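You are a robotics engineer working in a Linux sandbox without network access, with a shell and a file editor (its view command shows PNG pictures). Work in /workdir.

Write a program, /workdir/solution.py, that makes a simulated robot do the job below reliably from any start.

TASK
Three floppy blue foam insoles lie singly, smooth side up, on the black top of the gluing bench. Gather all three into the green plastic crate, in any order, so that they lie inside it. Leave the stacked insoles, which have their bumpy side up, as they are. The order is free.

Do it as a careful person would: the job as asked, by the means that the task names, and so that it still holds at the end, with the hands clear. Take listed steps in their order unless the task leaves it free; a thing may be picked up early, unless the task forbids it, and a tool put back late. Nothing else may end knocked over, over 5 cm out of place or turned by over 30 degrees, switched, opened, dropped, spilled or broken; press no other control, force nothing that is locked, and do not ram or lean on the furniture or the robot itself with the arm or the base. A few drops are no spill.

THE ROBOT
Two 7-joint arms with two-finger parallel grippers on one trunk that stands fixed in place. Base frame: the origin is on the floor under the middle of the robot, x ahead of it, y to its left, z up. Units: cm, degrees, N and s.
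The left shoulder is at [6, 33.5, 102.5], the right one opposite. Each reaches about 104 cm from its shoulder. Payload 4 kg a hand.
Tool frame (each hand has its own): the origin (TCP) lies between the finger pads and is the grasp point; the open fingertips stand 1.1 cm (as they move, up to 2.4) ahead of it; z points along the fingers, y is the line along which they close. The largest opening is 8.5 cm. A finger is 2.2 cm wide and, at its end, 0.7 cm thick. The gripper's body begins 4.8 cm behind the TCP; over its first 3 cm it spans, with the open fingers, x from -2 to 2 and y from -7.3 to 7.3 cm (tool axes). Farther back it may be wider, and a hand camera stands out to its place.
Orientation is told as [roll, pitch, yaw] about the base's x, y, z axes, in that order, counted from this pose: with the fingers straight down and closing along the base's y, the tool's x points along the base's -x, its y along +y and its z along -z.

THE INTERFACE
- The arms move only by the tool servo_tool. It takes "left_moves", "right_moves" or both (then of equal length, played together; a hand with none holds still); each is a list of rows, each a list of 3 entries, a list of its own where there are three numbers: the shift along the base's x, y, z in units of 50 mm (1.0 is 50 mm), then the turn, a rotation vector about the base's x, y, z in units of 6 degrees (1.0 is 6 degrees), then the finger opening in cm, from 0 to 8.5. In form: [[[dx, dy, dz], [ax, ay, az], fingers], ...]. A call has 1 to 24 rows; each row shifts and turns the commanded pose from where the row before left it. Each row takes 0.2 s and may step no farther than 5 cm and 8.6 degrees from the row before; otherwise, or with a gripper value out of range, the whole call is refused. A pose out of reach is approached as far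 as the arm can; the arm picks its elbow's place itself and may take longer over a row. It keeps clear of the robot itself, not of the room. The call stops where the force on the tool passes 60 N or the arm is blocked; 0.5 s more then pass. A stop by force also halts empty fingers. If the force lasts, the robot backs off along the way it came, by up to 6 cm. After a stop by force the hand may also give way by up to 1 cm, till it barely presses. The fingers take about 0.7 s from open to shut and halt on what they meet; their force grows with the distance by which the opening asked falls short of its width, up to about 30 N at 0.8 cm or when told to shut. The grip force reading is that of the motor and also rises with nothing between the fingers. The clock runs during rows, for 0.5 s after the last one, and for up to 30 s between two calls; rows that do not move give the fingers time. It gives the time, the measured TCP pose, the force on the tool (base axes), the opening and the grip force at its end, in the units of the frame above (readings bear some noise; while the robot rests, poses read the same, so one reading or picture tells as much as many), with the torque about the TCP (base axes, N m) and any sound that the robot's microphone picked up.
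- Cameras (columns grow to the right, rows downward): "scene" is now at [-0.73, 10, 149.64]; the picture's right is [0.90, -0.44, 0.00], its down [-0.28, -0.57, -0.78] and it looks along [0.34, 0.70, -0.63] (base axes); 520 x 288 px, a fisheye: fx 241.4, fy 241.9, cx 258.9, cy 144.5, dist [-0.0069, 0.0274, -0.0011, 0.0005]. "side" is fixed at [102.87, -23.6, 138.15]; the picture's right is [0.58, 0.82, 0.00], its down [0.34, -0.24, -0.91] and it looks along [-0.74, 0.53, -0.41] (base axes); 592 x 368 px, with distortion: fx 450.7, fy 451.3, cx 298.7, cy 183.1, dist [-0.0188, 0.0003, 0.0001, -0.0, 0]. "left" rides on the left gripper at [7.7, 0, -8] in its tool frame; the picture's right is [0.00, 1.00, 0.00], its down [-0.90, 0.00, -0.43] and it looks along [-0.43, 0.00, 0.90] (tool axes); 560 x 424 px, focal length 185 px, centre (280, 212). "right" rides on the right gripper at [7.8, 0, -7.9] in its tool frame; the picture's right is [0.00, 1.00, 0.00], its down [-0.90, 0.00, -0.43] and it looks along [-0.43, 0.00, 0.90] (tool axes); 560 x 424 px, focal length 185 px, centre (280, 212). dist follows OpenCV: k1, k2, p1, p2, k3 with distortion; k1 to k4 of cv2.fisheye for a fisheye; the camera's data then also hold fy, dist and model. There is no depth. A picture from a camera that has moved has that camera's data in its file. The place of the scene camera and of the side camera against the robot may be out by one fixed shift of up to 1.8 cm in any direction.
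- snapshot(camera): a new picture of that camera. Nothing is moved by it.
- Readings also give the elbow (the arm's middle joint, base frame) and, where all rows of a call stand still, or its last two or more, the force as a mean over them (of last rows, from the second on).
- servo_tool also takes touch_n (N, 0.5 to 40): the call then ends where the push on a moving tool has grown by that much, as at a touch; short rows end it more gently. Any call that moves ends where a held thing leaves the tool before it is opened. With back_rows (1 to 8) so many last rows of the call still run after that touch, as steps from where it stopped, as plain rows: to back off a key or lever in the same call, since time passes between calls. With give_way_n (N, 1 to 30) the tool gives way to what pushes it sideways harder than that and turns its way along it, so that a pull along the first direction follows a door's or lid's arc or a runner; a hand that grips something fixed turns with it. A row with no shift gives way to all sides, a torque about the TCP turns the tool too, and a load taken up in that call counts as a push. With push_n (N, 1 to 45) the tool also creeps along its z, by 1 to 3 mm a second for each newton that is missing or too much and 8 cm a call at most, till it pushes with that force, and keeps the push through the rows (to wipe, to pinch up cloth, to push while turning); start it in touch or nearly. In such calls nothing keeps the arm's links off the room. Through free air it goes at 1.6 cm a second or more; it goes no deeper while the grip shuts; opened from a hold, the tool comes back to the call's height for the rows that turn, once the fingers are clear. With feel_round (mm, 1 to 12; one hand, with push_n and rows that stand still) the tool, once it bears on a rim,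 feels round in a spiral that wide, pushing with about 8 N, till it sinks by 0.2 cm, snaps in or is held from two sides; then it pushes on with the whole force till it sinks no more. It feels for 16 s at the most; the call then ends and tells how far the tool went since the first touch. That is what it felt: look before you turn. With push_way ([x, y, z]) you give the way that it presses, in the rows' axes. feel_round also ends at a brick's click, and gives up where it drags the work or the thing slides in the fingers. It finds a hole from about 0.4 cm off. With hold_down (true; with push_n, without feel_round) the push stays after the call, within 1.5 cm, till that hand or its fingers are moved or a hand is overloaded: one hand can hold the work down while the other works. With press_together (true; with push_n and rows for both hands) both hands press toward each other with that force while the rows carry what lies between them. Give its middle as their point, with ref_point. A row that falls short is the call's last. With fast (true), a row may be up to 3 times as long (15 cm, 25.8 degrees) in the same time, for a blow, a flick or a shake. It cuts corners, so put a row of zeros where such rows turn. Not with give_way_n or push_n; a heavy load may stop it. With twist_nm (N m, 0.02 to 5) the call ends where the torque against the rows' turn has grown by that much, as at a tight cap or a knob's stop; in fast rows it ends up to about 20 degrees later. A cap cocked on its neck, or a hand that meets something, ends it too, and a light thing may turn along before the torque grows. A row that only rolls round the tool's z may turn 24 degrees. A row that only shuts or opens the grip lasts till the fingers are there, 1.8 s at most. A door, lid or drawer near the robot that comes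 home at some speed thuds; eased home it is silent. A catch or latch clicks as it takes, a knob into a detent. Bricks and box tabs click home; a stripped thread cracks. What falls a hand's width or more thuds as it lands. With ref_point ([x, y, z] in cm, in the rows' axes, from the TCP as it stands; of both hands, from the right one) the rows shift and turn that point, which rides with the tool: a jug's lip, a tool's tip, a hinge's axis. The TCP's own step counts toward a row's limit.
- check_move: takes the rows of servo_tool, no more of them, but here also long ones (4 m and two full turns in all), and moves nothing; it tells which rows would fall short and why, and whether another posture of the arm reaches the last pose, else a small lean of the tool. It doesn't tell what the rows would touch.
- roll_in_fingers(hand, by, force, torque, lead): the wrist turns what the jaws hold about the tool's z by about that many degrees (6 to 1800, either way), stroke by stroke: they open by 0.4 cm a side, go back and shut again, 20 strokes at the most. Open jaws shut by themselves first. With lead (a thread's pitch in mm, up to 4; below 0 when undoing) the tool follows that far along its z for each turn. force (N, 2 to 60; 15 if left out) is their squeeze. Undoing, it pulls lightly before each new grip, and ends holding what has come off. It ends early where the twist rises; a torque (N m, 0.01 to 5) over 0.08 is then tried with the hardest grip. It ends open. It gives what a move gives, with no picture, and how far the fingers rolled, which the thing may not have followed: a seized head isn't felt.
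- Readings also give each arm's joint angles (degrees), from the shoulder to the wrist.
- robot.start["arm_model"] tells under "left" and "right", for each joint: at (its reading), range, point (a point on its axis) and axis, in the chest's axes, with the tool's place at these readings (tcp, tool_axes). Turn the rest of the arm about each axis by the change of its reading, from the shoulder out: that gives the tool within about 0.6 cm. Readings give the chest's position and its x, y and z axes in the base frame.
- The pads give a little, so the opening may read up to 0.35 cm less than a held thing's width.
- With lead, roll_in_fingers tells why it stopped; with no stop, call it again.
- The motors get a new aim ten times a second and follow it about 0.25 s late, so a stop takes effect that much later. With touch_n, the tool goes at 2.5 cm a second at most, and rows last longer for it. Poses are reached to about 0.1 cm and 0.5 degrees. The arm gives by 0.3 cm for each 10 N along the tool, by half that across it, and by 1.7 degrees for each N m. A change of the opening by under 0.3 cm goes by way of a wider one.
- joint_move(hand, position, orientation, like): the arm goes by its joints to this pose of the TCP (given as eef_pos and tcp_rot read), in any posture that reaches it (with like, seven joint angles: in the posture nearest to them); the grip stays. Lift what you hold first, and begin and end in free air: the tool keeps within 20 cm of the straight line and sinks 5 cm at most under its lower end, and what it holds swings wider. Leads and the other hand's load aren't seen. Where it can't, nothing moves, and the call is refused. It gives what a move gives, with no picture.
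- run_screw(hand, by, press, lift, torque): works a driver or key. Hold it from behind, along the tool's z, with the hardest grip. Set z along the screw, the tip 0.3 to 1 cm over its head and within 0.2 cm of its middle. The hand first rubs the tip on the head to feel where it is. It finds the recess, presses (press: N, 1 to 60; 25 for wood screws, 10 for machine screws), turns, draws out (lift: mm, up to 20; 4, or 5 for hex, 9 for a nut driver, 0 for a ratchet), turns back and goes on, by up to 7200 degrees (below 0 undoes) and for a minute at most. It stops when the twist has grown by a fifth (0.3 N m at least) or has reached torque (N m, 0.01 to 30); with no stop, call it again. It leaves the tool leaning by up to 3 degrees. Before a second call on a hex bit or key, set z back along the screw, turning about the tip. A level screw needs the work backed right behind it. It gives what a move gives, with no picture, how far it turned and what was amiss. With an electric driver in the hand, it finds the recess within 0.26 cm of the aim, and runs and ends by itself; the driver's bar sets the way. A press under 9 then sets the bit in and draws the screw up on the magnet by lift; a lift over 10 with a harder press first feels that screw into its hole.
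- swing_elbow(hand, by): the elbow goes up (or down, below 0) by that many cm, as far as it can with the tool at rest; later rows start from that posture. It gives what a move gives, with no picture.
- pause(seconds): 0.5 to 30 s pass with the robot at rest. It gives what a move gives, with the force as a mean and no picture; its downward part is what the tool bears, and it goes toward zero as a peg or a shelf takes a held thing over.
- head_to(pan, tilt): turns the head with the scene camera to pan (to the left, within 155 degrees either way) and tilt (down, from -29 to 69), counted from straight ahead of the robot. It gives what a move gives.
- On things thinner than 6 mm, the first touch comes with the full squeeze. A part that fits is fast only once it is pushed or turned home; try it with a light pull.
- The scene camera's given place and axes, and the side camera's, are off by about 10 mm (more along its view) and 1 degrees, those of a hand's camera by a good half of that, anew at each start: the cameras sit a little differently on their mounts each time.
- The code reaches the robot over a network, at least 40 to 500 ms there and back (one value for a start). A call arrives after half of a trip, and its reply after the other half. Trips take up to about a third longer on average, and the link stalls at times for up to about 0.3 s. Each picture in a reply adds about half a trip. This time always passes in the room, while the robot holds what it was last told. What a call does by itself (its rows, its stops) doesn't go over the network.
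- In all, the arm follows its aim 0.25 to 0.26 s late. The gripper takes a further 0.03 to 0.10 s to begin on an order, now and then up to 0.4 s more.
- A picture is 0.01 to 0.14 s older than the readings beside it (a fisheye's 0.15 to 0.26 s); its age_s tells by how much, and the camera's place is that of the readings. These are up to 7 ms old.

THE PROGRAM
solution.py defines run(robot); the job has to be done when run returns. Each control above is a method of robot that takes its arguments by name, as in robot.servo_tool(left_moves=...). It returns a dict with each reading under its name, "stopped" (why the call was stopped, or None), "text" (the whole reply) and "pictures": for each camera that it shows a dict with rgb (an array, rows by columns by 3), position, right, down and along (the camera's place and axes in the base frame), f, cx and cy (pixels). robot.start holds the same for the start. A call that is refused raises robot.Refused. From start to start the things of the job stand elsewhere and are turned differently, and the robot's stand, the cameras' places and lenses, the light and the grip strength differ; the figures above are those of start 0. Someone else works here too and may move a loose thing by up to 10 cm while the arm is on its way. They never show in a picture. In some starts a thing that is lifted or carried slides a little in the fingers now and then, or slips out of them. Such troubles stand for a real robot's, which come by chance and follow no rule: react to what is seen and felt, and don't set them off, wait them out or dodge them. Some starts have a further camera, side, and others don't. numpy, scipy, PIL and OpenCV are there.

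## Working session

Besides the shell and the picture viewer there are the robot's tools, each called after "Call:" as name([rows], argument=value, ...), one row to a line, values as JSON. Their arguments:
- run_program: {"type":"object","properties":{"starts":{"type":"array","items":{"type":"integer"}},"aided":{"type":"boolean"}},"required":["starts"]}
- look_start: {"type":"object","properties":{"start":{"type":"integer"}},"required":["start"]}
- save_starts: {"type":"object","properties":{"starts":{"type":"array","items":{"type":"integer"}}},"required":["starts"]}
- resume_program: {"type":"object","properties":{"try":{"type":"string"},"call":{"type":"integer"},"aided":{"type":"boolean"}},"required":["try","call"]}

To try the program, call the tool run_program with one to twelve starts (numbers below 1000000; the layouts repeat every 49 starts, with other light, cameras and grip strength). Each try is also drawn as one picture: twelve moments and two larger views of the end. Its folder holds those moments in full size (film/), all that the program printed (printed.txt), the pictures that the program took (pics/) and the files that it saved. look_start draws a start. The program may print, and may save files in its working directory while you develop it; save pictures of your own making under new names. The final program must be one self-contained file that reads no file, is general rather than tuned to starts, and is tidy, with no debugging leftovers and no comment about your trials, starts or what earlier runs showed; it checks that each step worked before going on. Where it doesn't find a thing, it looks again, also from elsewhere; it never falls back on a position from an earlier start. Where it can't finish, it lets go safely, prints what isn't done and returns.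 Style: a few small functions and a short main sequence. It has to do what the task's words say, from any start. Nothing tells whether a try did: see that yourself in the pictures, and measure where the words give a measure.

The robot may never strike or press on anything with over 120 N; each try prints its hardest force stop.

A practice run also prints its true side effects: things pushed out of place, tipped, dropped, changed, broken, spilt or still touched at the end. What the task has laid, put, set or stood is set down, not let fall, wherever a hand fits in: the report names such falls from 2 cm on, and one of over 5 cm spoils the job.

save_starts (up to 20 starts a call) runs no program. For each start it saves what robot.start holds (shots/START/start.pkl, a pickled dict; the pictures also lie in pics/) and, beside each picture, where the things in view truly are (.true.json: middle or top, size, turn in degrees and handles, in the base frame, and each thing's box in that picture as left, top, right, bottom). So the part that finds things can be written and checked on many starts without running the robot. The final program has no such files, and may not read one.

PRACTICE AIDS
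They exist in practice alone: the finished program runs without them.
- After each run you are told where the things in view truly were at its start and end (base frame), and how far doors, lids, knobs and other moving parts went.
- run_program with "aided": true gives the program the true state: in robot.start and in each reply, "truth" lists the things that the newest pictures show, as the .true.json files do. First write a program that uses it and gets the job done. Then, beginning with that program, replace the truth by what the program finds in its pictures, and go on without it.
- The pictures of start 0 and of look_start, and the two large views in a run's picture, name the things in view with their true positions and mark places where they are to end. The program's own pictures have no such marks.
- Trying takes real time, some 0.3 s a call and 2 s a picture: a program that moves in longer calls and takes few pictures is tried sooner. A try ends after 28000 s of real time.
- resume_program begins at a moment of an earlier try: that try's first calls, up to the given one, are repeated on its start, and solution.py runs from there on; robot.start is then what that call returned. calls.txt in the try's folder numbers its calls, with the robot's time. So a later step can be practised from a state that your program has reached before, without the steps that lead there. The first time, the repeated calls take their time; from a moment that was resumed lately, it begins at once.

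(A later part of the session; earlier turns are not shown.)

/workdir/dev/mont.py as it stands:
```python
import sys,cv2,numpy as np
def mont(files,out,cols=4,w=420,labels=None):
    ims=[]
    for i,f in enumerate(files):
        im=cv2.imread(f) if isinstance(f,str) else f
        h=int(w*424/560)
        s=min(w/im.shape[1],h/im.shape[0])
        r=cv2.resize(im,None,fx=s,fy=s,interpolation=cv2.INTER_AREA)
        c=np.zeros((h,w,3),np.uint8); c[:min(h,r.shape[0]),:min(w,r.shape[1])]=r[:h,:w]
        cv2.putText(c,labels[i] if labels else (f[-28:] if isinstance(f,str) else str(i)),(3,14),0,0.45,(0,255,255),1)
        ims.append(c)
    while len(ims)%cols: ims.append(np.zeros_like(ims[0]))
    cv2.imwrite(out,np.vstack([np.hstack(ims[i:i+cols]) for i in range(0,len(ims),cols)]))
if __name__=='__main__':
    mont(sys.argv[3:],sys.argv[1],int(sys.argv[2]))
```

View /workdir/dev/o.png

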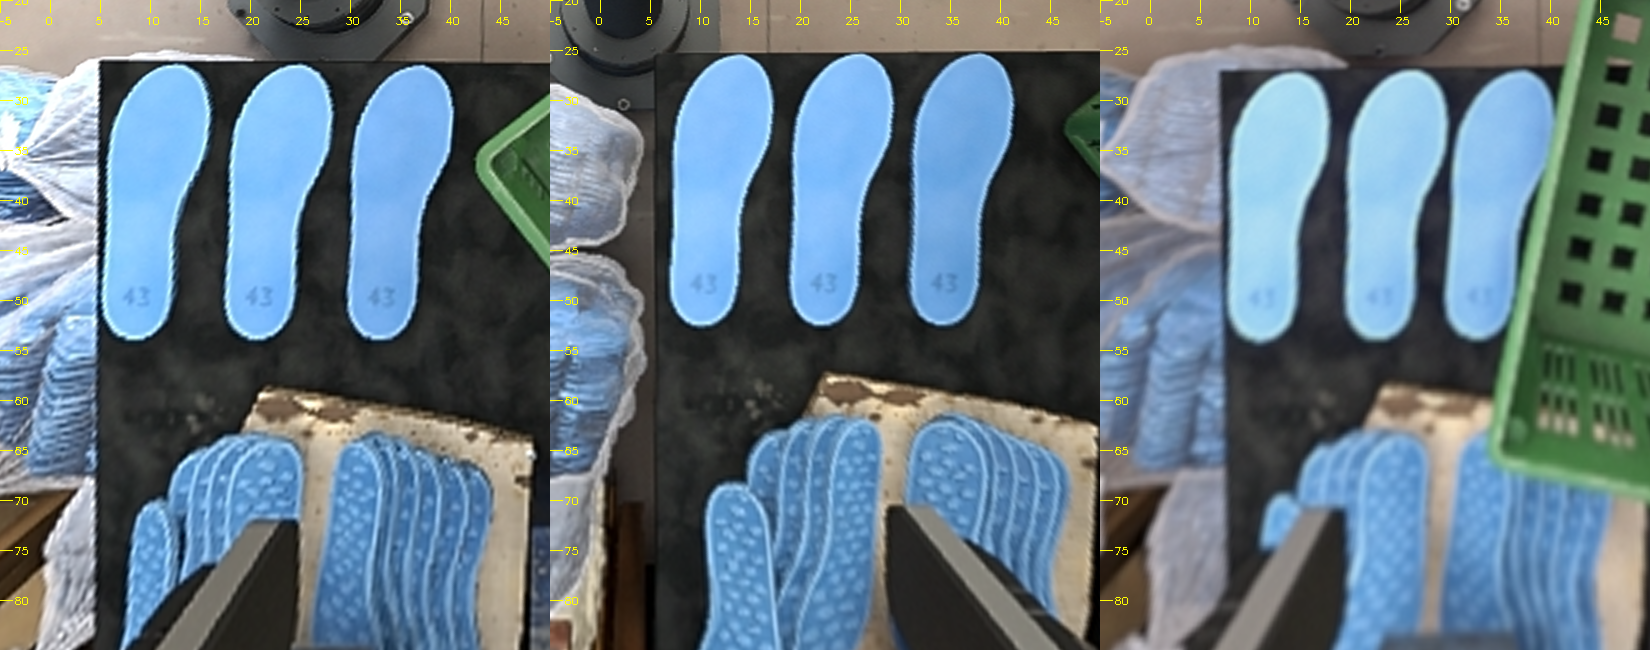

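```bash
cd /workdir; cat > dev/base.py <<'E'
import numpy as np, cv2, pickle
from scipy.spatial.transform import Rotation as Rot
DOWN = np.diag([-1.0, 1.0, -1.0])
def rpy(r,p,y): return Rot.from_euler('xyz',[r,p,y],degrees=True).as_matrix() @ DOWN
class Arm:
    def __init__(s, robot, side):
        s.robot, s.side = robot, side
        s.last = robot.start
        s.grip = 8.5
        s.p = np.array(s.last[side+'_eef_pos'],float); s.R = rpy(*s.last[side+'_tcp_rot'])
    def get(s,k): return np.array(s.last[s.side+'_'+k],float)
    def show(s,tag=''):
        r=s.last
        print(tag,'t',r['clock'],'p',s.get('eef_pos'),'rot',s.get('tcp_rot'),'F',s.get('wrist_force'),'T',s.get('wrist_torque'),'w',s.get('grip_width'),'gf',s.get('grip_force'),'stop',r['stopped'],list(r.get('pictures',{})))
    def servo(s,rows,**kw):
        s.last=s.robot.servo_tool(**{s.side+'_moves':rows},**kw)
        return s.last
    def sync(s):
        s.p=s.get('eef_pos'); s.R=rpy(*s.get('tcp_rot'))
    def go(s,p=None,R=None,grip=None,step=4.0,turn=7.0,n=1,**kw):
        p=s.p if p is None else np.array(p,float); R=s.R if R is None else R
        g0=s.grip
        if grip is not None: s.grip=grip
        d=p-s.p; rv=Rot.from_matrix(R@s.R.T).as_rotvec(degrees=True)
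        n=int(max(n,np.ceil(np.linalg.norm(d)/step),np.ceil(np.linalg.norm(rv)/turn)))
        rows=[[(d/n/5).tolist(),(rv/n/6).tolist(),float(g0+(s.grip-g0)*(i+1)/n)] for i in range(n)]
        for i in range(0,n,24):
            s.servo(rows[i:i+24],**kw)
            if s.last['stopped']: break
        s.p,s.R=p,R
        if s.last['stopped']: s.sync()
        return s.last
def truth(r,name='insole'):
    t=r.get('truth')
    return t
E
cat > dev/exp1.py <<'E'
def run(robot):
    print(robot.start['truth'])
    a=Arm(robot,'left')
    a.go([43,21.3,95],rpy(0,0,-4)); a.show('above'); print(a.last['text']); print(a.last.get('truth'))
    a.go([43,21.3,80]); a.show('low')
    robot.snapshot(camera='left')
    a.go([43,21.3,75]); a.show('low')
    a.go([43,21.3,72.0],touch_n=3,step=0.3); a.show('touch'); print(a.last['text'])
    robot.snapshot(camera='left')
    z=a.p[2]
    def fwd(w):
        sn=0.656-(8.5-w)/2/5.7
        return 5.7*(np.sqrt(1-sn*sn)-0.755)
    for w in [7.5,7,6.5,6,5.5,5,4,3,2,1,0]:
        a.go([43,21.3,z+fwd(w)+0.1],grip=w,n=2); a.show('w %.1f'%w)
        if w in (6,4,0):
            robot.snapshot(camera='left'); r=robot.snapshot(camera='side'); print(r.get('truth'))
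    a.go([43,21.3,82]); a.show('lift')
    robot.snapshot(camera='left'); r=robot.snapshot(camera='side'); print(r.get('truth'))
    a.go([43,21.3,100]); a.show('lift')
    robot.snapshot(camera='left'); r=robot.snapshot(camera='side'); print(r.get('truth'))
    r=robot.snapshot(camera='right')
    a.last=robot.pause(seconds=3); a.show('pause')
E
cat dev/base.py dev/exp1.py > solution.py
```

```text
(no output)
```

Call:
run_program(starts=[0], aided=true)

```text
start 0: the program ran to its end; ended at 28 s after 31 calls; force stops 0; side effects: insole is still touched; picture: runs/003_start0/film.png
truly, at the start (base frame, cm): size 43 right insole middle [39.4, 23.0, 72.5]; spare crate top [31.9, 77.8, 73.2], turned -52.0 degrees; size 43 right insole middle [39.4, 35.0, 72.5]; size 43 right insole middle [39.4, 11.0, 72.5]
truly, at the end (base frame, cm): size 43 right insole middle [39.4, 22.1, 100.2]; spare crate top [31.9, 77.8, 73.2], turned -52.0 degrees; size 43 right insole middle [39.4, 35.0, 72.5]; size 43 right insole middle [39.4, 11.0, 72.5]; size 41 left insole middle [75.0, 20.6, 75.0]; size 41 left insole middle [75.2, 22.6, 75.2]; size 41 left insole middle [75.7, 18.5, 74.4]; size 41 right insole middle [75.5, 32.1, 75.6]; size 41 right insole middle [75.1, 33.7, 75.4]; size 41 right insole middle [75.8, 35.3, 75.3]; size 41 left insole middle [77.3, 16.0, 73.6]; size 41 right insole middle [76.7, 37.0, 75.1]
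truly, parts that move: glue roller turns from 0 (shut) to 360 (open) degrees: 0 at the start, 0 to 0 on the way, 0 at the end; pressure roller turns from 0 (shut) to 360 (open) degrees: 0 at the start, 0 to 0 on the way, 0 at the end
ners': [[90.5, 41.5, 75.0], [66.1, 44.2, 73.8], [65.9, 40.4, 73.5], [90.1, 37.5, 74.4]], 'top_z': 75.2}, {'name': 'glue roller', 'centre': [85.3, 30.6, 85.9], 'moves': 'turns', 'axis': [-1.0, 0.0, 0.0], 'pivot': [85.0, 30.6, 85.9], 'now': 0.0, 'shut_open': [0.0, 360.0]}]
lift t 24.2 p [42.89 21.33 99.92] rot [ 0.1  0.1 -3.8] F [-0.6  0.7 -1.4] T [0.02 0.   0.02] w 3.43 gf 25.8 stop None []
[{'name': 'size 43 right insole', 'centre': [39.4, 22.1, 100.2], 'corners': [[50.7, 23.7, 101.0], [29.3, 25.5, 105.6], [29.3, 20.8, 103.6], [50.9, 19.1, 102.3]], 'top_z': 105.8}, {'name': 'spare crate', 'top': [31.9, 77.8, 73.2], 'size': [50.2, 34.2], 'yaw': -52.0}, {'name': 'size 43 right insole', 'centre': [39.4, 35.0, 72.5], 'corners': [[53.0, 35.4, 72.6], [28.2, 39.9, 72.5], [27.5, 34.7, 72.6], [52.8, 31.7, 72.6]], 'top_z': 72.9}, {'name': 'size 43 right insole', 'centre': [39.4, 11.0, 72.5], 'corners': [[53.0, 11.4, 72.6], [28.2, 15.9, 72.5], [27.5, 10.8, 72.6], [52.8, 7.7, 72.7]], 'top_z': 72.9}, {'name': 'size 41 left insole', 'centre': [75.0, 20.6, 75.0], 'corners': [[87.0, 19.8, 74.5], [62.5, 23.9, 74.3], [62.2, 20.8, 75.1], [86.2, 16.0, 75.7]], 'top_z': 76.5}, {'name': 'size 41 left insole', 'centre': [75.2, 22.6, 75.2], 'corners': [[87.2, 21.9, 74.7], [62.6, 25.8, 74.7], [62.3, 22.8, 75.6], [86.4, 18.2, 76.2]], 'top_z': 77.0}, {'name': 'size 41 left insole', 'centre': [75.7, 18.5, 74.4], 'corners': [[87.7, 17.7, 74.1], [63.8, 22.3, 73.7], [62.8, 18.7, 74.4], [86.8, 13.8, 74.7]], 'top_z': 75.4}, {'name': 'size 41 right insole', 'centre': [75.5,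 32.1, 75.6], 'corners': [[87.5, 30.3, 75.4], [87.4, 33.9, 77.3], [62.9, 34.5, 75.7], [62.7, 31.5, 74.5]], 'top_z': 78.0}, {'name': 'size 41 right insole', 'centre': [75.1, 33.7, 75.4], 'corners': [[87.1, 32.3, 75.6], [86.8, 35.9, 77.4], [62.4, 35.7, 75.2], [62.3, 32.7, 73.9]], 'top_z': 78.0}, {'name': 'size 41 right insole', 'centre': [75.8, 35.3, 75.3], 'corners': [[87.7, 33.6, 75.3], [87.6, 37.2, 77.1], [63.1, 37.7, 75.1], [62.9, 34.7, 73.9]], 'top_z': 77.7}, {'name': 'size 41 left insole', 'centre': [77.3, 16.0, 73.6], 'corners': [[89.3, 15.7, 73.5], [65.2, 19.6, 73.5], [64.4, 15.9, 73.5], [88.5, 11.7, 73.5]], 'top_z': 74.2}, {'name': 'size 41 right insole', 'centre': [76.7, 37.0, 75.1], 'corners': [[88.6, 38.6, 76.6], [64.2, 39.8, 75.1], [63.9, 36.9, 73.9], [88.6, 34.8, 75.0]], 'top_z': 77.2}]
pause t 28.2 p [42.9  21.32 99.94] rot [ 0.1  0.2 -3.8] F [-0.1 -0.3 -0.6] T [-0.02  0.    0.01] w 3.43 gf 26.0 stop None []
```

```bash
cd /workdir; ls runs/003_start0 runs/003_start0/pics; grep -v '^\[{' runs/003_start0/printed.txt | cut -c1-260; cat runs/003_start0/calls.txt | cut -c1-150 | head -10
```

```text
runs/003_start0:
calls.txt
film
film.png
pics
printed.txt
solution.py

runs/003_start0/pics:
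000_left.json
000_left.png
000_right.json
000_right.png
000_scene.json
000_scene.png
000_side.json
000_side.png
003_left.json
003_left.png
007_left.json
007_left.png
013_left.json
013_left.png
014_side.json
014_side.png
019_left.json
019_left.png
020_side.json
020_side.png
025_left.json
025_left.png
026_side.json
026_side.png
029_left.json
029_left.png
030_side.json
030_side.png
032_left.json
032_left.png
033_side.json
033_side.png
034_right.json
034_right.png
above t 2.9 p [43.   21.29 95.01] rot [ 0.1 -0.1 -3.9] F [ 0.7 -0.1 -0.1] T [ 0.    0.   -0.01] w 8.52 gf 0.1 stop None []
clock: 2.9
left_eef_pos: [43.0, 21.29, 95.01]
left_tcp_rot: [0.1, -0.1, -3.9]
left_wrist_force: [0.7, -0.1, -0.1]
left_wrist_torque: [0.0, 0.0, -0.01]
left_grip_width: 8.52
left_grip_force: 0.1
left_joint angles: [52.2, 20.3, 46.1, 106.6, -16.6, 60.0, -175.5]
left_elbow: [15.79, 21.66, 141.68]
right_eef_pos: [45.85, 3.85, 114.5]
right_tcp_rot: [0.0, 0.0, 0.0]
right_wrist_force: [-0.2, -0.5, 0.3]
right_wrist_torque: [0.0, 0.0, 0.01]
right_grip_width: 8.53
right_grip_force: 0.0
right_joint angles: [42.5, 34.7, -0.5, 39.8, 0.3, 105.5, 137.2]
right_elbow: [24.2, -17.29, 137.37]
left joints allow a turn about the tool's z of: [360.0, -50.0]
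chest position: [-0.01, 0.0, 102.46]
chest axes: [[1.0, -0.0001, 0.0], [0.0001, 1.0, 0.0], [0.0, 0.0, 1.0]]
head pan, tilt: [64.0, 39.2]
low t 4.3 p [43.06 21.39 79.93] rot [ 0.1  0.  -3.9] F [-0.4  0.1  1. ] T [ 0.   -0.03  0.03] w 8.52 gf 0.1 stop None []
low t 5.4 p [43.07 21.39 75.05] rot [ 0.  -0.1 -3.9] F [1.  0.2 0.3] T [-0.05 -0.02 -0.01] w 8.52 gf 0.1 stop None []
touch t 7.7 p [43.08 21.39 73.09] rot [ 0.  -0.1 -3.9] F [-1.2 -0.4  0. ] T [-0.01  0.01  0.  ] w 8.52 gf 0.4 stop stopped in row 9 (left hand): the force on the tool changed by as much as was asked; the commanded pose now lies on the row's line, as far along 
clock: 7.7
left_eef_pos: [43.08, 21.39, 73.09]
left_tcp_rot: [0.0, -0.1, -3.9]
left_wrist_force: [-1.2, -0.4, 0.0]
left_wrist_torque: [-0.01, 0.01, 0.0]
left_grip_width: 8.52
left_grip_force: 0.4
left_joint angles: [38.8, 45.4, 30.9, 119.1, -49.3, 28.8, -146.6]
left_elbow: [29.97, 14.47, 131.63]
right_eef_pos: [45.85, 3.87, 114.52]
right_tcp_rot: [0.0, 0.0, 0.0]
right_wrist_force: [0.4, -0.1, 0.0]
right_wrist_torque: [0.03, 0.01, -0.01]
right_grip_width: 8.53
right_grip_force: 0.1
right_joint angles: [42.5, 34.7, -0.5, 39.7, 0.3, 105.5, 137.2]
right_elbow: [24.2, -17.29, 137.37]
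left joints allow a turn about the tool's z of: [360.0, -50.0]
chest position: [-0.01, 0.0, 102.46]
chest axes: [[1.0, 0.0, 0.0], [0.0, 1.0, 0.0], [0.0, 0.0, 1.0]]
head pan, tilt: [64.0, 39.2]
stopped in row 9 (left hand): the force on the tool changed by as much as was asked; the commanded pose now lies on the row's line, as far along as the tool got
w 7.5 t 8.9 p [42.97 21.25 73.56] rot [ 0.  -0.1 -3.9] F [ 0.2 -0.1 -0.4] T [-0.01  0.01 -0.04] w 7.55 gf 0.0 stop None []
w 7.0 t 10.4 p [42.96 21.26 73.68] rot [ 0.  -0.1 -3.8] F [-0.2 -0.2 -0.9] T [-0.02 -0.01  0.  ] w 7.04 gf 0.0 stop None []
w 6.5 t 11.6 p [42.99 21.26 73.8 ] rot [ 0.  -0.2 -3.8] F [ 0.3 -0.1  0.9] T [ 0.   -0.02 -0.02] w 6.52 gf 1.5 stop None []
w 6.0 t 12.8 p [42.98 21.26 73.91] rot [ 0.  -0.1 -3.8] F [-0.4 -0.8  0.1] T [ 0.02  0.   -0.02] w 6.14 gf 6.1 stop None []
w 5.5 t 14.4 p [42.95 21.25 74.01] rot [ 0.1 -0.1 -3.8] F [-0.9 -0.1 -0.2] T [-0.02  0.01  0.02] w 5.79 gf 9.7 stop None []
w 5.0 t 15.5 p [42.96 21.24 74.1 ] rot [ 0.1 -0.1 -3.8] F [-0.5  0.6  0.7] T [ 0.03  0.03 -0.01] w 5.42 gf 13.3 stop None []
w 4.0 t 16.7 p [42.95 21.25 74.3 ] rot [ 0.  -0.1 -3.9] F [ 0.9 -0.1  0. ] T [-0.01  0.03  0.02] w 4.58 gf 21.4 stop None []
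w 3.0 t 18.0 p [42.95 21.28 74.45] rot [ 0.  -0.1 -3.9] F [0.4 0.2 1.5] T [-0.02  0.01  0.  ] w 4.15 gf 27.2 stop None []
w 2.0 t 19.0 p [42.97 21.27 74.48] rot [ 0.  -0.1 -3.8] F [0.  0.4 1.5] T [ 0.02  0.03 -0.01] w 4.09 gf 26.5 stop None []
w 1.0 t 20.0 p [42.97 21.27 74.48] rot [ 0.  -0.1 -3.8] F [-0.1 -0.4  0.6] T [ 0.   -0.01 -0.03] w 4.09 gf 27.1 stop None []
w 0.0 t 21.0 p [42.94 21.22 74.5 ] rot [ 0.1 -0.1 -3.8] F [0.5 0.7 1.8] T [0.01 0.   0.  ] w 4.09 gf 27.6 stop None []
lift t 22.3 p [42.9  21.18 82.03] rot [ 0.  -0.1 -3.8] F [ 1.1 -0.7 -0.4] T [-0.01 -0.02  0.  ] w 4.01 gf 24.7 stop None []
lift t 24.2 p [42.89 21.33 99.92] rot [ 0.1  0.1 -3.8] F [-0.6  0.7 -1.4] T [0.02 0.   0.02] w 3.43 gf 25.8 stop None []
pause t 28.2 p [42.9  21.32 99.94] rot [ 0.1  0.2 -3.8] F [-0.1 -0.3 -0.6] T [-0.02  0.    0.01] w 3.43 gf 26.0 stop None []
1 2.9 s servo_tool
2 4.3 s servo_tool
3 4.4 s snapshot
4 5.4 s servo_tool
5 7.7 s servo_tool
6 7.8 s snapshot
7 8.9 s servo_tool
8 10.4 s servo_tool
9 11.6 s servo_tool
10 12.8 s servo_tool
```

View /workdir/runs/003_start0/film.png

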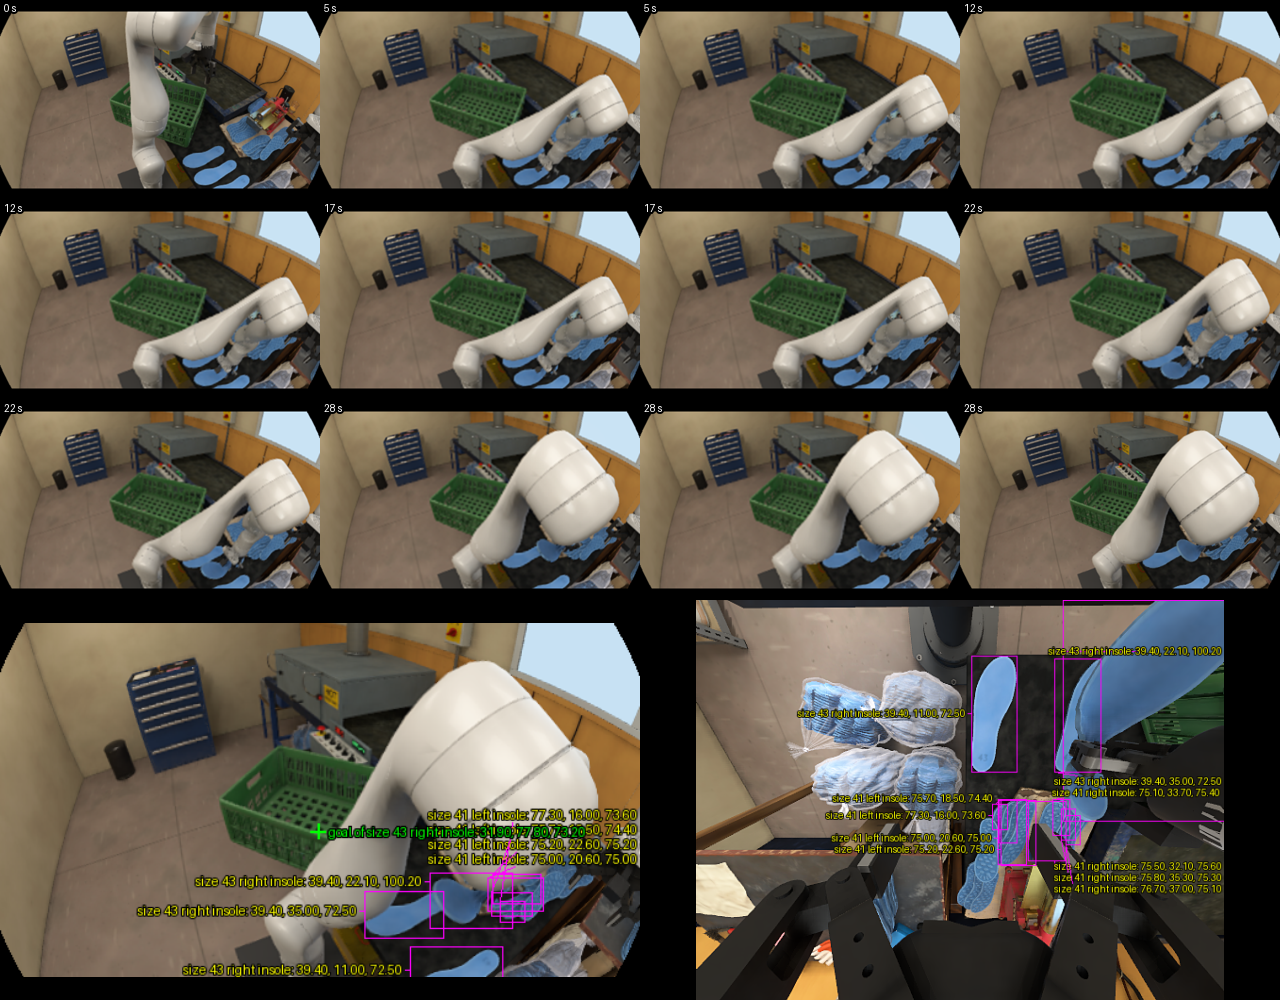

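```bash
cd /workdir; P=runs/003_start0/pics; python3 dev/mont.py dev/m1.png 4 $P/003_left.png $P/007_left.png $P/013_left.png $P/014_side.png $P/019_left.png $P/020_side.png $P/025_left.png $P/026_side.png $P/029_left.png $P/030_side.png $P/032_left.png $P/033_side.png; grep '^\[{' runs/003_start0/printed.txt | cut -c1-200
```

```text
[{'name': 'size 43 right insole', 'centre': [39.4, 23.0, 72.5], 'corners': [[53.0, 23.4, 72.6], [28.2, 27.9, 72.5], [27.4, 22.8, 72.6], [52.7, 19.7, 72.7]], 'top_z': 72.9}, {'name': 'spare crate', 'to
[{'name': 'size 43 right insole', 'centre': [39.4, 23.0, 72.5], 'corners': [[53.0, 23.4, 72.6], [28.2, 27.9, 72.5], [27.4, 22.8, 72.6], [52.7, 19.7, 72.7]], 'top_z': 72.9}, {'name': 'spare crate', 'to
[{'name': 'size 43 right insole', 'centre': [39.1, 22.3, 72.5], 'corners': [[52.7, 22.1, 72.6], [28.2, 27.8, 72.5], [27.2, 22.7, 72.6], [52.3, 18.4, 72.3]], 'top_z': 73.0}, {'name': 'spare crate', 'to
[{'name': 'size 43 right insole', 'centre': [39.1, 22.3, 72.6], 'corners': [[52.8, 22.0, 72.5], [28.2, 28.0, 72.4], [27.1, 22.9, 72.6], [52.3, 18.3, 72.7]], 'top_z': 73.3}, {'name': 'spare crate', 'to
[{'name': 'size 43 right insole', 'centre': [39.0, 22.3, 73.1], 'corners': [[52.8, 22.0, 73.3], [28.2, 28.0, 73.5], [27.1, 22.9, 73.5], [52.3, 18.3, 73.5]], 'top_z': 74.1}, {'name': 'spare crate', 'to
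[{'name': 'size 43 right insole', 'centre': [39.3, 22.2, 81.8], 'corners': [[52.2, 22.2, 82.8], [29.2, 27.4, 85.3], [28.4, 21.7, 84.3], [51.7, 18.5, 83.1]], 'top_z': 85.8}, {'name': 'spare crate', 'to
[{'name': 'size 43 right insole', 'centre': [39.4, 22.1, 100.2], 'corners': [[50.7, 23.7, 101.0], [29.3, 25.5, 105.6], [29.3, 20.8, 103.6], [50.9, 19.1, 102.3]], 'top_z': 105.8}, {'name': 'spare crate
```

View /workdir/dev/m1.png

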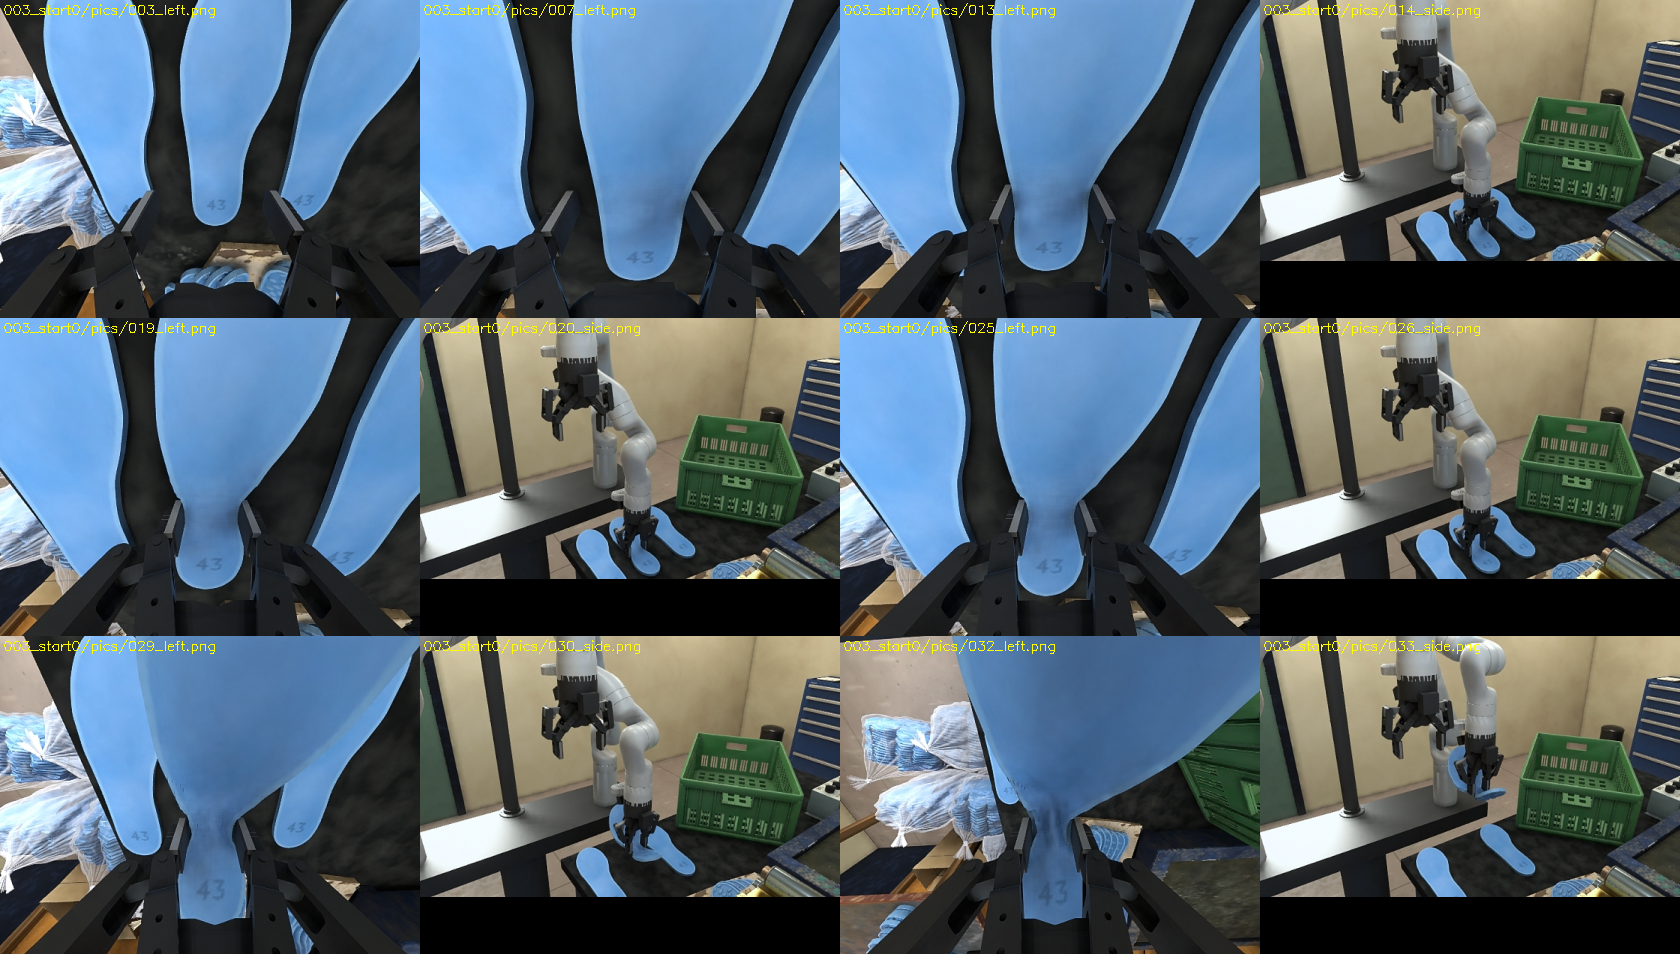

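```bash
cd /workdir; cat >> dev/base.py <<'E'
def fwd(w):
    sn=0.656-(8.5-w)/2/5.7
    return 5.7*(np.sqrt(1-sn*sn)-0.755)
def ins(r,tag=''):
    for t in r.get('truth') or []:
        if '43' in t['name']: print('   ',tag,t['centre'],t['corners'],t['top_z'])
        if 'crate' in t['name']: print('   ',tag,t)
E
cat > dev/exp2.py <<'E'
def run(robot):
    b=Arm(robot,'right'); b.go([40,-30,112]); b.show('right')
    a=Arm(robot,'left')
    for y,w in [(21.7,6.0),(33.7,5.3),(9.7,4.6)]:
        a.go([42,y,90],rpy(0,0,-4),grip=8.5)
        a.go([42,y,73.3]); a.show('low')
        a.go([42,y,73.15+fwd(w+0.2)],grip=w,n=4); a.show('grip')
        a.go(n=2); a.show('grip')
        a.go([42,y,82]); a.show('lift')
        robot.snapshot(camera='left'); ins(robot.snapshot(camera='side'))
        a.go([42,y,100]); a.show('lift')
        a.go([42,y+10,100],rpy(0,0,40)); a.show('move')
        a.go([42,y,100],rpy(0,0,-4)); a.show('move')
        a.last=robot.pause(seconds=5); a.show('pause')
        robot.snapshot(camera='left'); ins(robot.snapshot(camera='side'))
        a.go([42,y,74.5]); a.show('down')
        ins(robot.snapshot(camera='side'))
        a.go(grip=8.5,n=3); a.show('open')
        a.go([42,y,90])
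        ins(robot.snapshot(camera='side'))
E
cat dev/base.py dev/exp2.py > solution.py
```

```text
(no output)
```

Call:
run_program(starts=[0], aided=true)

```text
start 0: the program ran to its end; ended at 82 s after 55 calls; force stops 0; side effects: none; picture: runs/004_start0/film.png
truly, at the start (base frame, cm): size 43 right insole middle [39.4, 23.0, 72.5]; spare crate top [31.9, 77.8, 73.2], turned -52.0 degrees; size 43 right insole middle [39.4, 35.0, 72.5]; size 43 right insole middle [39.4, 11.0, 72.5]
truly, at the end (base frame, cm): size 43 right insole middle [39.4, 22.4, 72.5]; spare crate top [31.9, 77.8, 73.2], turned -52.0 degrees; size 43 right insole middle [39.4, 34.6, 72.5]; size 43 right insole middle [39.3, 10.4, 72.5]; size 41 left insole middle [75.0, 20.6, 75.0]; size 41 left insole middle [75.7, 18.5, 74.4]; size 41 left insole middle [75.2, 22.6, 75.2]; size 41 left insole middle [77.3, 16.0, 73.6]; size 41 left insole middle [82.2, 12.7, 75.6]; size 41 right insole middle [75.5, 32.1, 75.6]; size 41 right insole middle [75.1, 33.7, 75.4]; size 41 right insole middle [75.8, 35.3, 75.3]
truly, parts that move: glue roller turns from 0 (shut) to 360 (open) degrees: 0 at the start, 0 to 0 on the way, 0 at the end; pressure roller turns from 0 (shut) to 360 (open) degrees: 0 at the start, 0 to 0 on the way, 0 at the end
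0.9  0.4] T [-0.03  0.05  0.02] w 5.12 gf 18.2 stop None []
     [39.4, 22.4, 72.5] [[53.0, 22.3, 72.6], [28.4, 27.7, 72.5], [27.5, 22.6, 72.6], [52.6, 18.6, 72.7]] 72.9
     {'name': 'spare crate', 'top': [31.9, 77.8, 73.2], 'size': [50.2, 34.2], 'yaw': -52.0}
     [39.4, 34.6, 72.5] [[53.1, 34.7, 72.6], [28.3, 39.7, 72.5], [27.5, 34.6, 72.6], [52.7, 31.0, 72.7]] 72.9
     [39.3, 10.6, 80.4] [[53.0, 10.9, 80.7], [28.3, 15.9, 79.5], [27.3, 10.8, 79.8], [52.7, 7.1, 80.3]] 81.1
lift t 64.3 p [ 41.99   9.63 100.16] rot [-0.1 -0.1 -4.2] F [ 0.3 -0.2  0. ] T [-0.03 -0.01  0.02] w 5.12 gf 18.0 stop None []
move t 67.0 p [ 41.98  19.81 100.15] rot [ 0.1  0.2 39.9] F [-0.3  0.7 -0.6] T [-0.02  0.01 -0.01] w 5.12 gf 18.1 stop None []
move t 69.0 p [ 42.     9.76 100.16] rot [ 0.2  0.1 -4. ] F [ 0.2 -0.6 -0.4] T [-0.01 -0.02  0.02] w 5.12 gf 17.9 stop None []
pause t 74.6 p [ 42.     9.8  100.17] rot [ 0.1  0.1 -3.9] F [ 0.2  1.3 -0.6] T [-0.02  0.02  0.01] w 5.12 gf 17.6 stop None []
     [39.4, 22.4, 72.5] [[53.0, 22.3, 72.6], [28.4, 27.7, 72.5], [27.5, 22.6, 72.6], [52.6, 18.6, 72.7]] 72.9
     {'name': 'spare crate', 'top': [31.9, 77.8, 73.2], 'size': [50.2, 34.2], 'yaw': -52.0}
     [39.4, 34.6, 72.5] [[53.1, 34.7, 72.6], [28.3, 39.7, 72.5], [27.5, 34.6, 72.6], [52.7, 31.0, 72.7]] 72.9
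     [39.2, 10.6, 98.4] [[53.0, 11.0, 98.7], [28.2, 15.9, 97.7], [27.2, 10.8, 97.9], [52.7, 7.2, 98.3]] 99.1
down t 77.7 p [42.01  9.68 74.79] rot [ 0.1  0.1 -3.9] F [-0.1 -0.4  0. ] T [ 0.06  0.01 -0.01] w 5.12 gf 18.1 stop None []
     [39.4, 22.4, 72.5] [[53.0, 22.3, 72.6], [28.4, 27.7, 72.5], [27.5, 22.6, 72.6], [52.6, 18.6, 72.7]] 72.9
     {'name': 'spare crate', 'top': [31.9, 77.8, 73.2], 'size': [50.2, 34.2], 'yaw': -52.0}
     [39.4, 34.6, 72.5] [[53.1, 34.7, 72.6], [28.3, 39.7, 72.5], [27.5, 34.6, 72.6], [52.7, 31.0, 72.7]] 72.9
     [39.2, 10.5, 73.0] [[53.0, 10.8, 73.3], [28.2, 15.8, 72.3], [27.2, 10.7, 72.6], [52.7, 7.1, 72.9]] 73.7
open t 80.4 p [41.98  9.7  74.68] rot [ 0.2  0.1 -3.9] F [ 0.3 -0.3  0.1] T [-0.01 -0.03 -0.02] w 8.56 gf 0.0 stop None []
     [39.4, 22.4, 72.5] [[53.0, 22.3, 72.6], [28.4, 27.7, 72.5], [27.5, 22.6, 72.6], [52.6, 18.6, 72.7]] 72.9
     {'name': 'spare crate', 'top': [31.9, 77.8, 73.2], 'size': [50.2, 34.2], 'yaw': -52.0}
     [39.4, 34.6, 72.5] [[53.1, 34.7, 72.6], [28.3, 39.7, 72.5], [27.5, 34.6, 72.6], [52.7, 31.0, 72.7]] 72.9
     [39.3, 10.4, 72.5] [[53.0, 10.4, 72.6], [28.3, 15.7, 72.5], [27.4, 10.6, 72.6], [52.6, 6.7, 72.7]] 72.9
```

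```bash
cd /workdir; grep -v "spare" runs/004_start0/printed.txt | grep -v "72.9$" | cut -c1-160; P=runs/004_start0/pics; python3 dev/mont.py dev/m1.png 4 $(ls $P/*.png | grep -v 000_ | awk 'NR%7>=1 && NR%7<=4')
```

```text
right t 2.6 p [ 39.83 -30.   112.01] rot [ 0.2  0.  -0.1] F [ 0.   0.1 -0.4] T [ 0.   -0.02  0.01] w 8.53 gf 0.0 stop None []
low t 6.8 p [41.92 21.72 73.39] rot [ 0.2  0.2 -4.3] F [-0.8 -0.5 -0.8] T [0.05 0.   0.  ] w 8.52 gf 0.1 stop None []
grip t 8.2 p [42.01 21.75 73.96] rot [ 0.1  0.1 -4.2] F [-0.6  0.4 -0.3] T [0.   0.03 0.  ] w 6.2 gf 7.3 stop None []
grip t 9.2 p [42.02 21.75 73.95] rot [ 0.1  0.1 -4.2] F [-0.1 -0.4 -0.3] T [0.01 0.03 0.  ] w 6.2 gf 7.1 stop None []
lift t 10.4 p [42.01 21.8  82.28] rot [ 0.   0.  -4.2] F [-0.5 -0.2 -0.1] T [ 0.01  0.01 -0.02] w 6.2 gf 6.6 stop None []
     [39.3, 22.6, 80.5] [[52.9, 22.7, 80.9], [28.4, 27.8, 79.0], [27.4, 22.7, 79.4], [52.6, 19.0, 80.9]] 81.4
lift t 12.3 p [41.97 21.66 99.99] rot [ 0.1 -0.1 -4.2] F [ 0.2 -1.  -0.6] T [ 0.06 -0.04 -0.04] w 6.2 gf 6.2 stop None []
move t 14.3 p [ 41.96  31.78 100.04] rot [ 0.1 -0.1 40. ] F [ 0.6  0.  -1. ] T [ 0.01  0.   -0.02] w 6.2 gf 6.9 stop None []
move t 16.4 p [ 41.97  21.68 100.02] rot [ 0.1  0.  -3.9] F [-0.3  0.2 -0.3] T [ 0.06 -0.02 -0.03] w 6.2 gf 6.8 stop None []
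pause t 22.0 p [ 41.93  21.73 100.03] rot [-0.2  0.1 -3.9] F [-0.4 -0.6  0.2] T [-0.01 -0.06  0.01] w 6.2 gf 6.6 stop None []
     [39.2, 22.5, 98.3] [[52.9, 22.7, 98.7], [28.3, 27.7, 97.1], [27.3, 22.6, 97.5], [52.5, 19.0, 98.7]] 99.2
down t 25.0 p [42.05 21.67 74.56] rot [-0.2  0.1 -3.9] F [-0.6 -0.6 -1.1] T [-0.03  0.    0.05] w 6.2 gf 7.2 stop None []
     [39.3, 22.5, 73.0] [[53.0, 22.6, 73.2], [28.3, 27.7, 72.3], [27.4, 22.5, 72.5], [52.7, 18.9, 73.2]] 73.6
open t 27.7 p [41.94 21.71 74.54] rot [-0.2  0.1 -3.9] F [-0.3  0.4 -0.3] T [-0.04 -0.03 -0.01] w 8.53 gf 0.0 stop None []
low t 32.4 p [42.04 33.79 73.35] rot [ 0.   0.1 -3.9] F [ 0.9 -0.5 -0.5] T [-0.03 -0.03  0.  ] w 8.53 gf 0.1 stop None []
grip t 33.8 p [41.95 33.71 74.14] rot [ 0.  0. -4.] F [-0.2  0.3 -0.2] T [ 0.    0.   -0.02] w 5.68 gf 13.0 stop None []
grip t 34.8 p [41.96 33.73 74.15] rot [ 0.  0. -4.] F [0.7 0.5 0.5] T [-0.03 -0.02 -0.01] w 5.68 gf 11.9 stop None []
lift t 35.8 p [42.09 33.77 82.09] rot [ 0.  0. -4.] F [ 0.2 -0.1 -0.1] T [ 0.02 -0.01  0.01] w 5.68 gf 12.7 stop None []
     [39.3, 34.6, 80.6] [[53.0, 34.9, 80.8], [28.2, 39.7, 80.2], [27.3, 34.6, 80.2], [52.7, 31.2, 80.8]] 81.1
lift t 37.6 p [ 42.08  33.66 100.21] rot [ 0.   0.  -3.9] F [ 1.3  0.5 -0.6] T [-0.02  0.02  0.01] w 5.68 gf 12.6 stop None []
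move t 39.6 p [ 42.05  43.71 100.15] rot [-0.3 -0.1 40. ] F [ 0.2  0.1 -0.2] T [-0.01 -0.02  0.01] w 5.68 gf 12.7 stop None []
move t 41.6 p [ 42.    33.75 100.1 ] rot [ 0.1 -0.1 -3.9] F [-0.5 -0.2  0.5] T [-0.01 -0.05 -0.01] w 5.68 gf 12.2 stop None []
pause t 47.2 p [ 42.    33.73 100.12] rot [ 0.  -0.2 -3.8] F [-0.2  0.2 -1.1] T [ 0.01 -0.01  0.  ] w 5.68 gf 12.5 stop None []
     [39.2, 34.5, 98.6] [[52.9, 34.8, 98.8], [28.1, 39.6, 98.1], [27.3, 34.4, 98.2], [52.6, 31.1, 98.8]] 99.1
down t 49.7 p [42.1  33.92 74.54] rot [ 0.  -0.2 -3.7] F [ 0.  -0.8  0.5] T [-0.01 -0.04 -0.03] w 5.68 gf 12.6 stop None []
     [39.3, 34.7, 73.0] [[53.0, 35.0, 73.3], [28.2, 39.8, 72.5], [27.4, 34.6, 72.6], [52.8, 31.3, 73.3]] 73.5
open t 51.6 p [42.08 33.83 74.56] rot [ 0.  -0.2 -3.8] F [-0.4  0.5  0.4] T [-0.03  0.   -0.01] w 8.51 gf 0.0 stop None []
low t 58.2 p [42.03  9.76 73.53] rot [-0.1  0.  -4.2] F [-0.2  0.8 -0.1] T [ 0.    0.02 -0.03] w 8.51 gf 0.1 stop None []
grip t 59.6 p [42.01  9.7  74.42] rot [-0.1  0.  -4.1] F [-0.3  0.4 -0.3] T [ 0.    0.01 -0.03] w 5.21 gf 17.1 stop None []
grip t 60.6 p [42.01  9.71 74.41] rot [-0.1  0.  -4.1] F [-0.5  0.4 -0.5] T [-0.03 -0.01  0.03] w 5.12 gf 17.6 stop None []
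lift t 61.6 p [41.94  9.78 82.18] rot [-0.1 -0.1 -4.2] F [-0.6 -0.9  0.4] T [-0.03  0.05  0.02] w 5.12 gf 18.2 stop None []
     [39.3, 10.6, 80.4] [[53.0, 10.9, 80.7], [28.3, 15.9, 79.5], [27.3, 10.8, 79.8], [52.7, 7.1, 80.3]] 81.1
lift t 64.3 p [ 41.99   9.63 100.16] rot [-0.1 -0.1 -4.2] F [ 0.3 -0.2  0. ] T [-0.03 -0.01  0.02] w 5.12 gf 18.0 stop None []
move t 67.0 p [ 41.98  19.81 100.15] rot [ 0.1  0.2 39.9] F [-0.3  0.7 -0.6] T [-0.02  0.01 -0.01] w 5.12 gf 18.1 stop None []
move t 69.0 p [ 42.     9.76 100.16] rot [ 0.2  0.1 -4. ] F [ 0.2 -0.6 -0.4] T [-0.01 -0.02  0.02] w 5.12 gf 17.9 stop None []
pause t 74.6 p [ 42.     9.8  100.17] rot [ 0.1  0.1 -3.9] F [ 0.2  1.3 -0.6] T [-0.02  0.02  0.01] w 5.12 gf 17.6 stop None []
     [39.2, 10.6, 98.4] [[53.0, 11.0, 98.7], [28.2, 15.9, 97.7], [27.2, 10.8, 97.9], [52.7, 7.2, 98.3]] 99.1
down t 77.7 p [42.01  9.68 74.79] rot [ 0.1  0.1 -3.9] F [-0.1 -0.4  0. ] T [ 0.06  0.01 -0.01] w 5.12 gf 18.1 stop None []
     [39.2, 10.5, 73.0] [[53.0, 10.8, 73.3], [28.2, 15.8, 72.3], [27.2, 10.7, 72.6], [52.7, 7.1, 72.9]] 73.7
open t 80.4 p [41.98  9.7  74.68] rot [ 0.2  0.1 -3.9] F [ 0.3 -0.3  0.1] T [-0.01 -0.03 -0.02] w 8.56 gf 0.0 stop None []
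```

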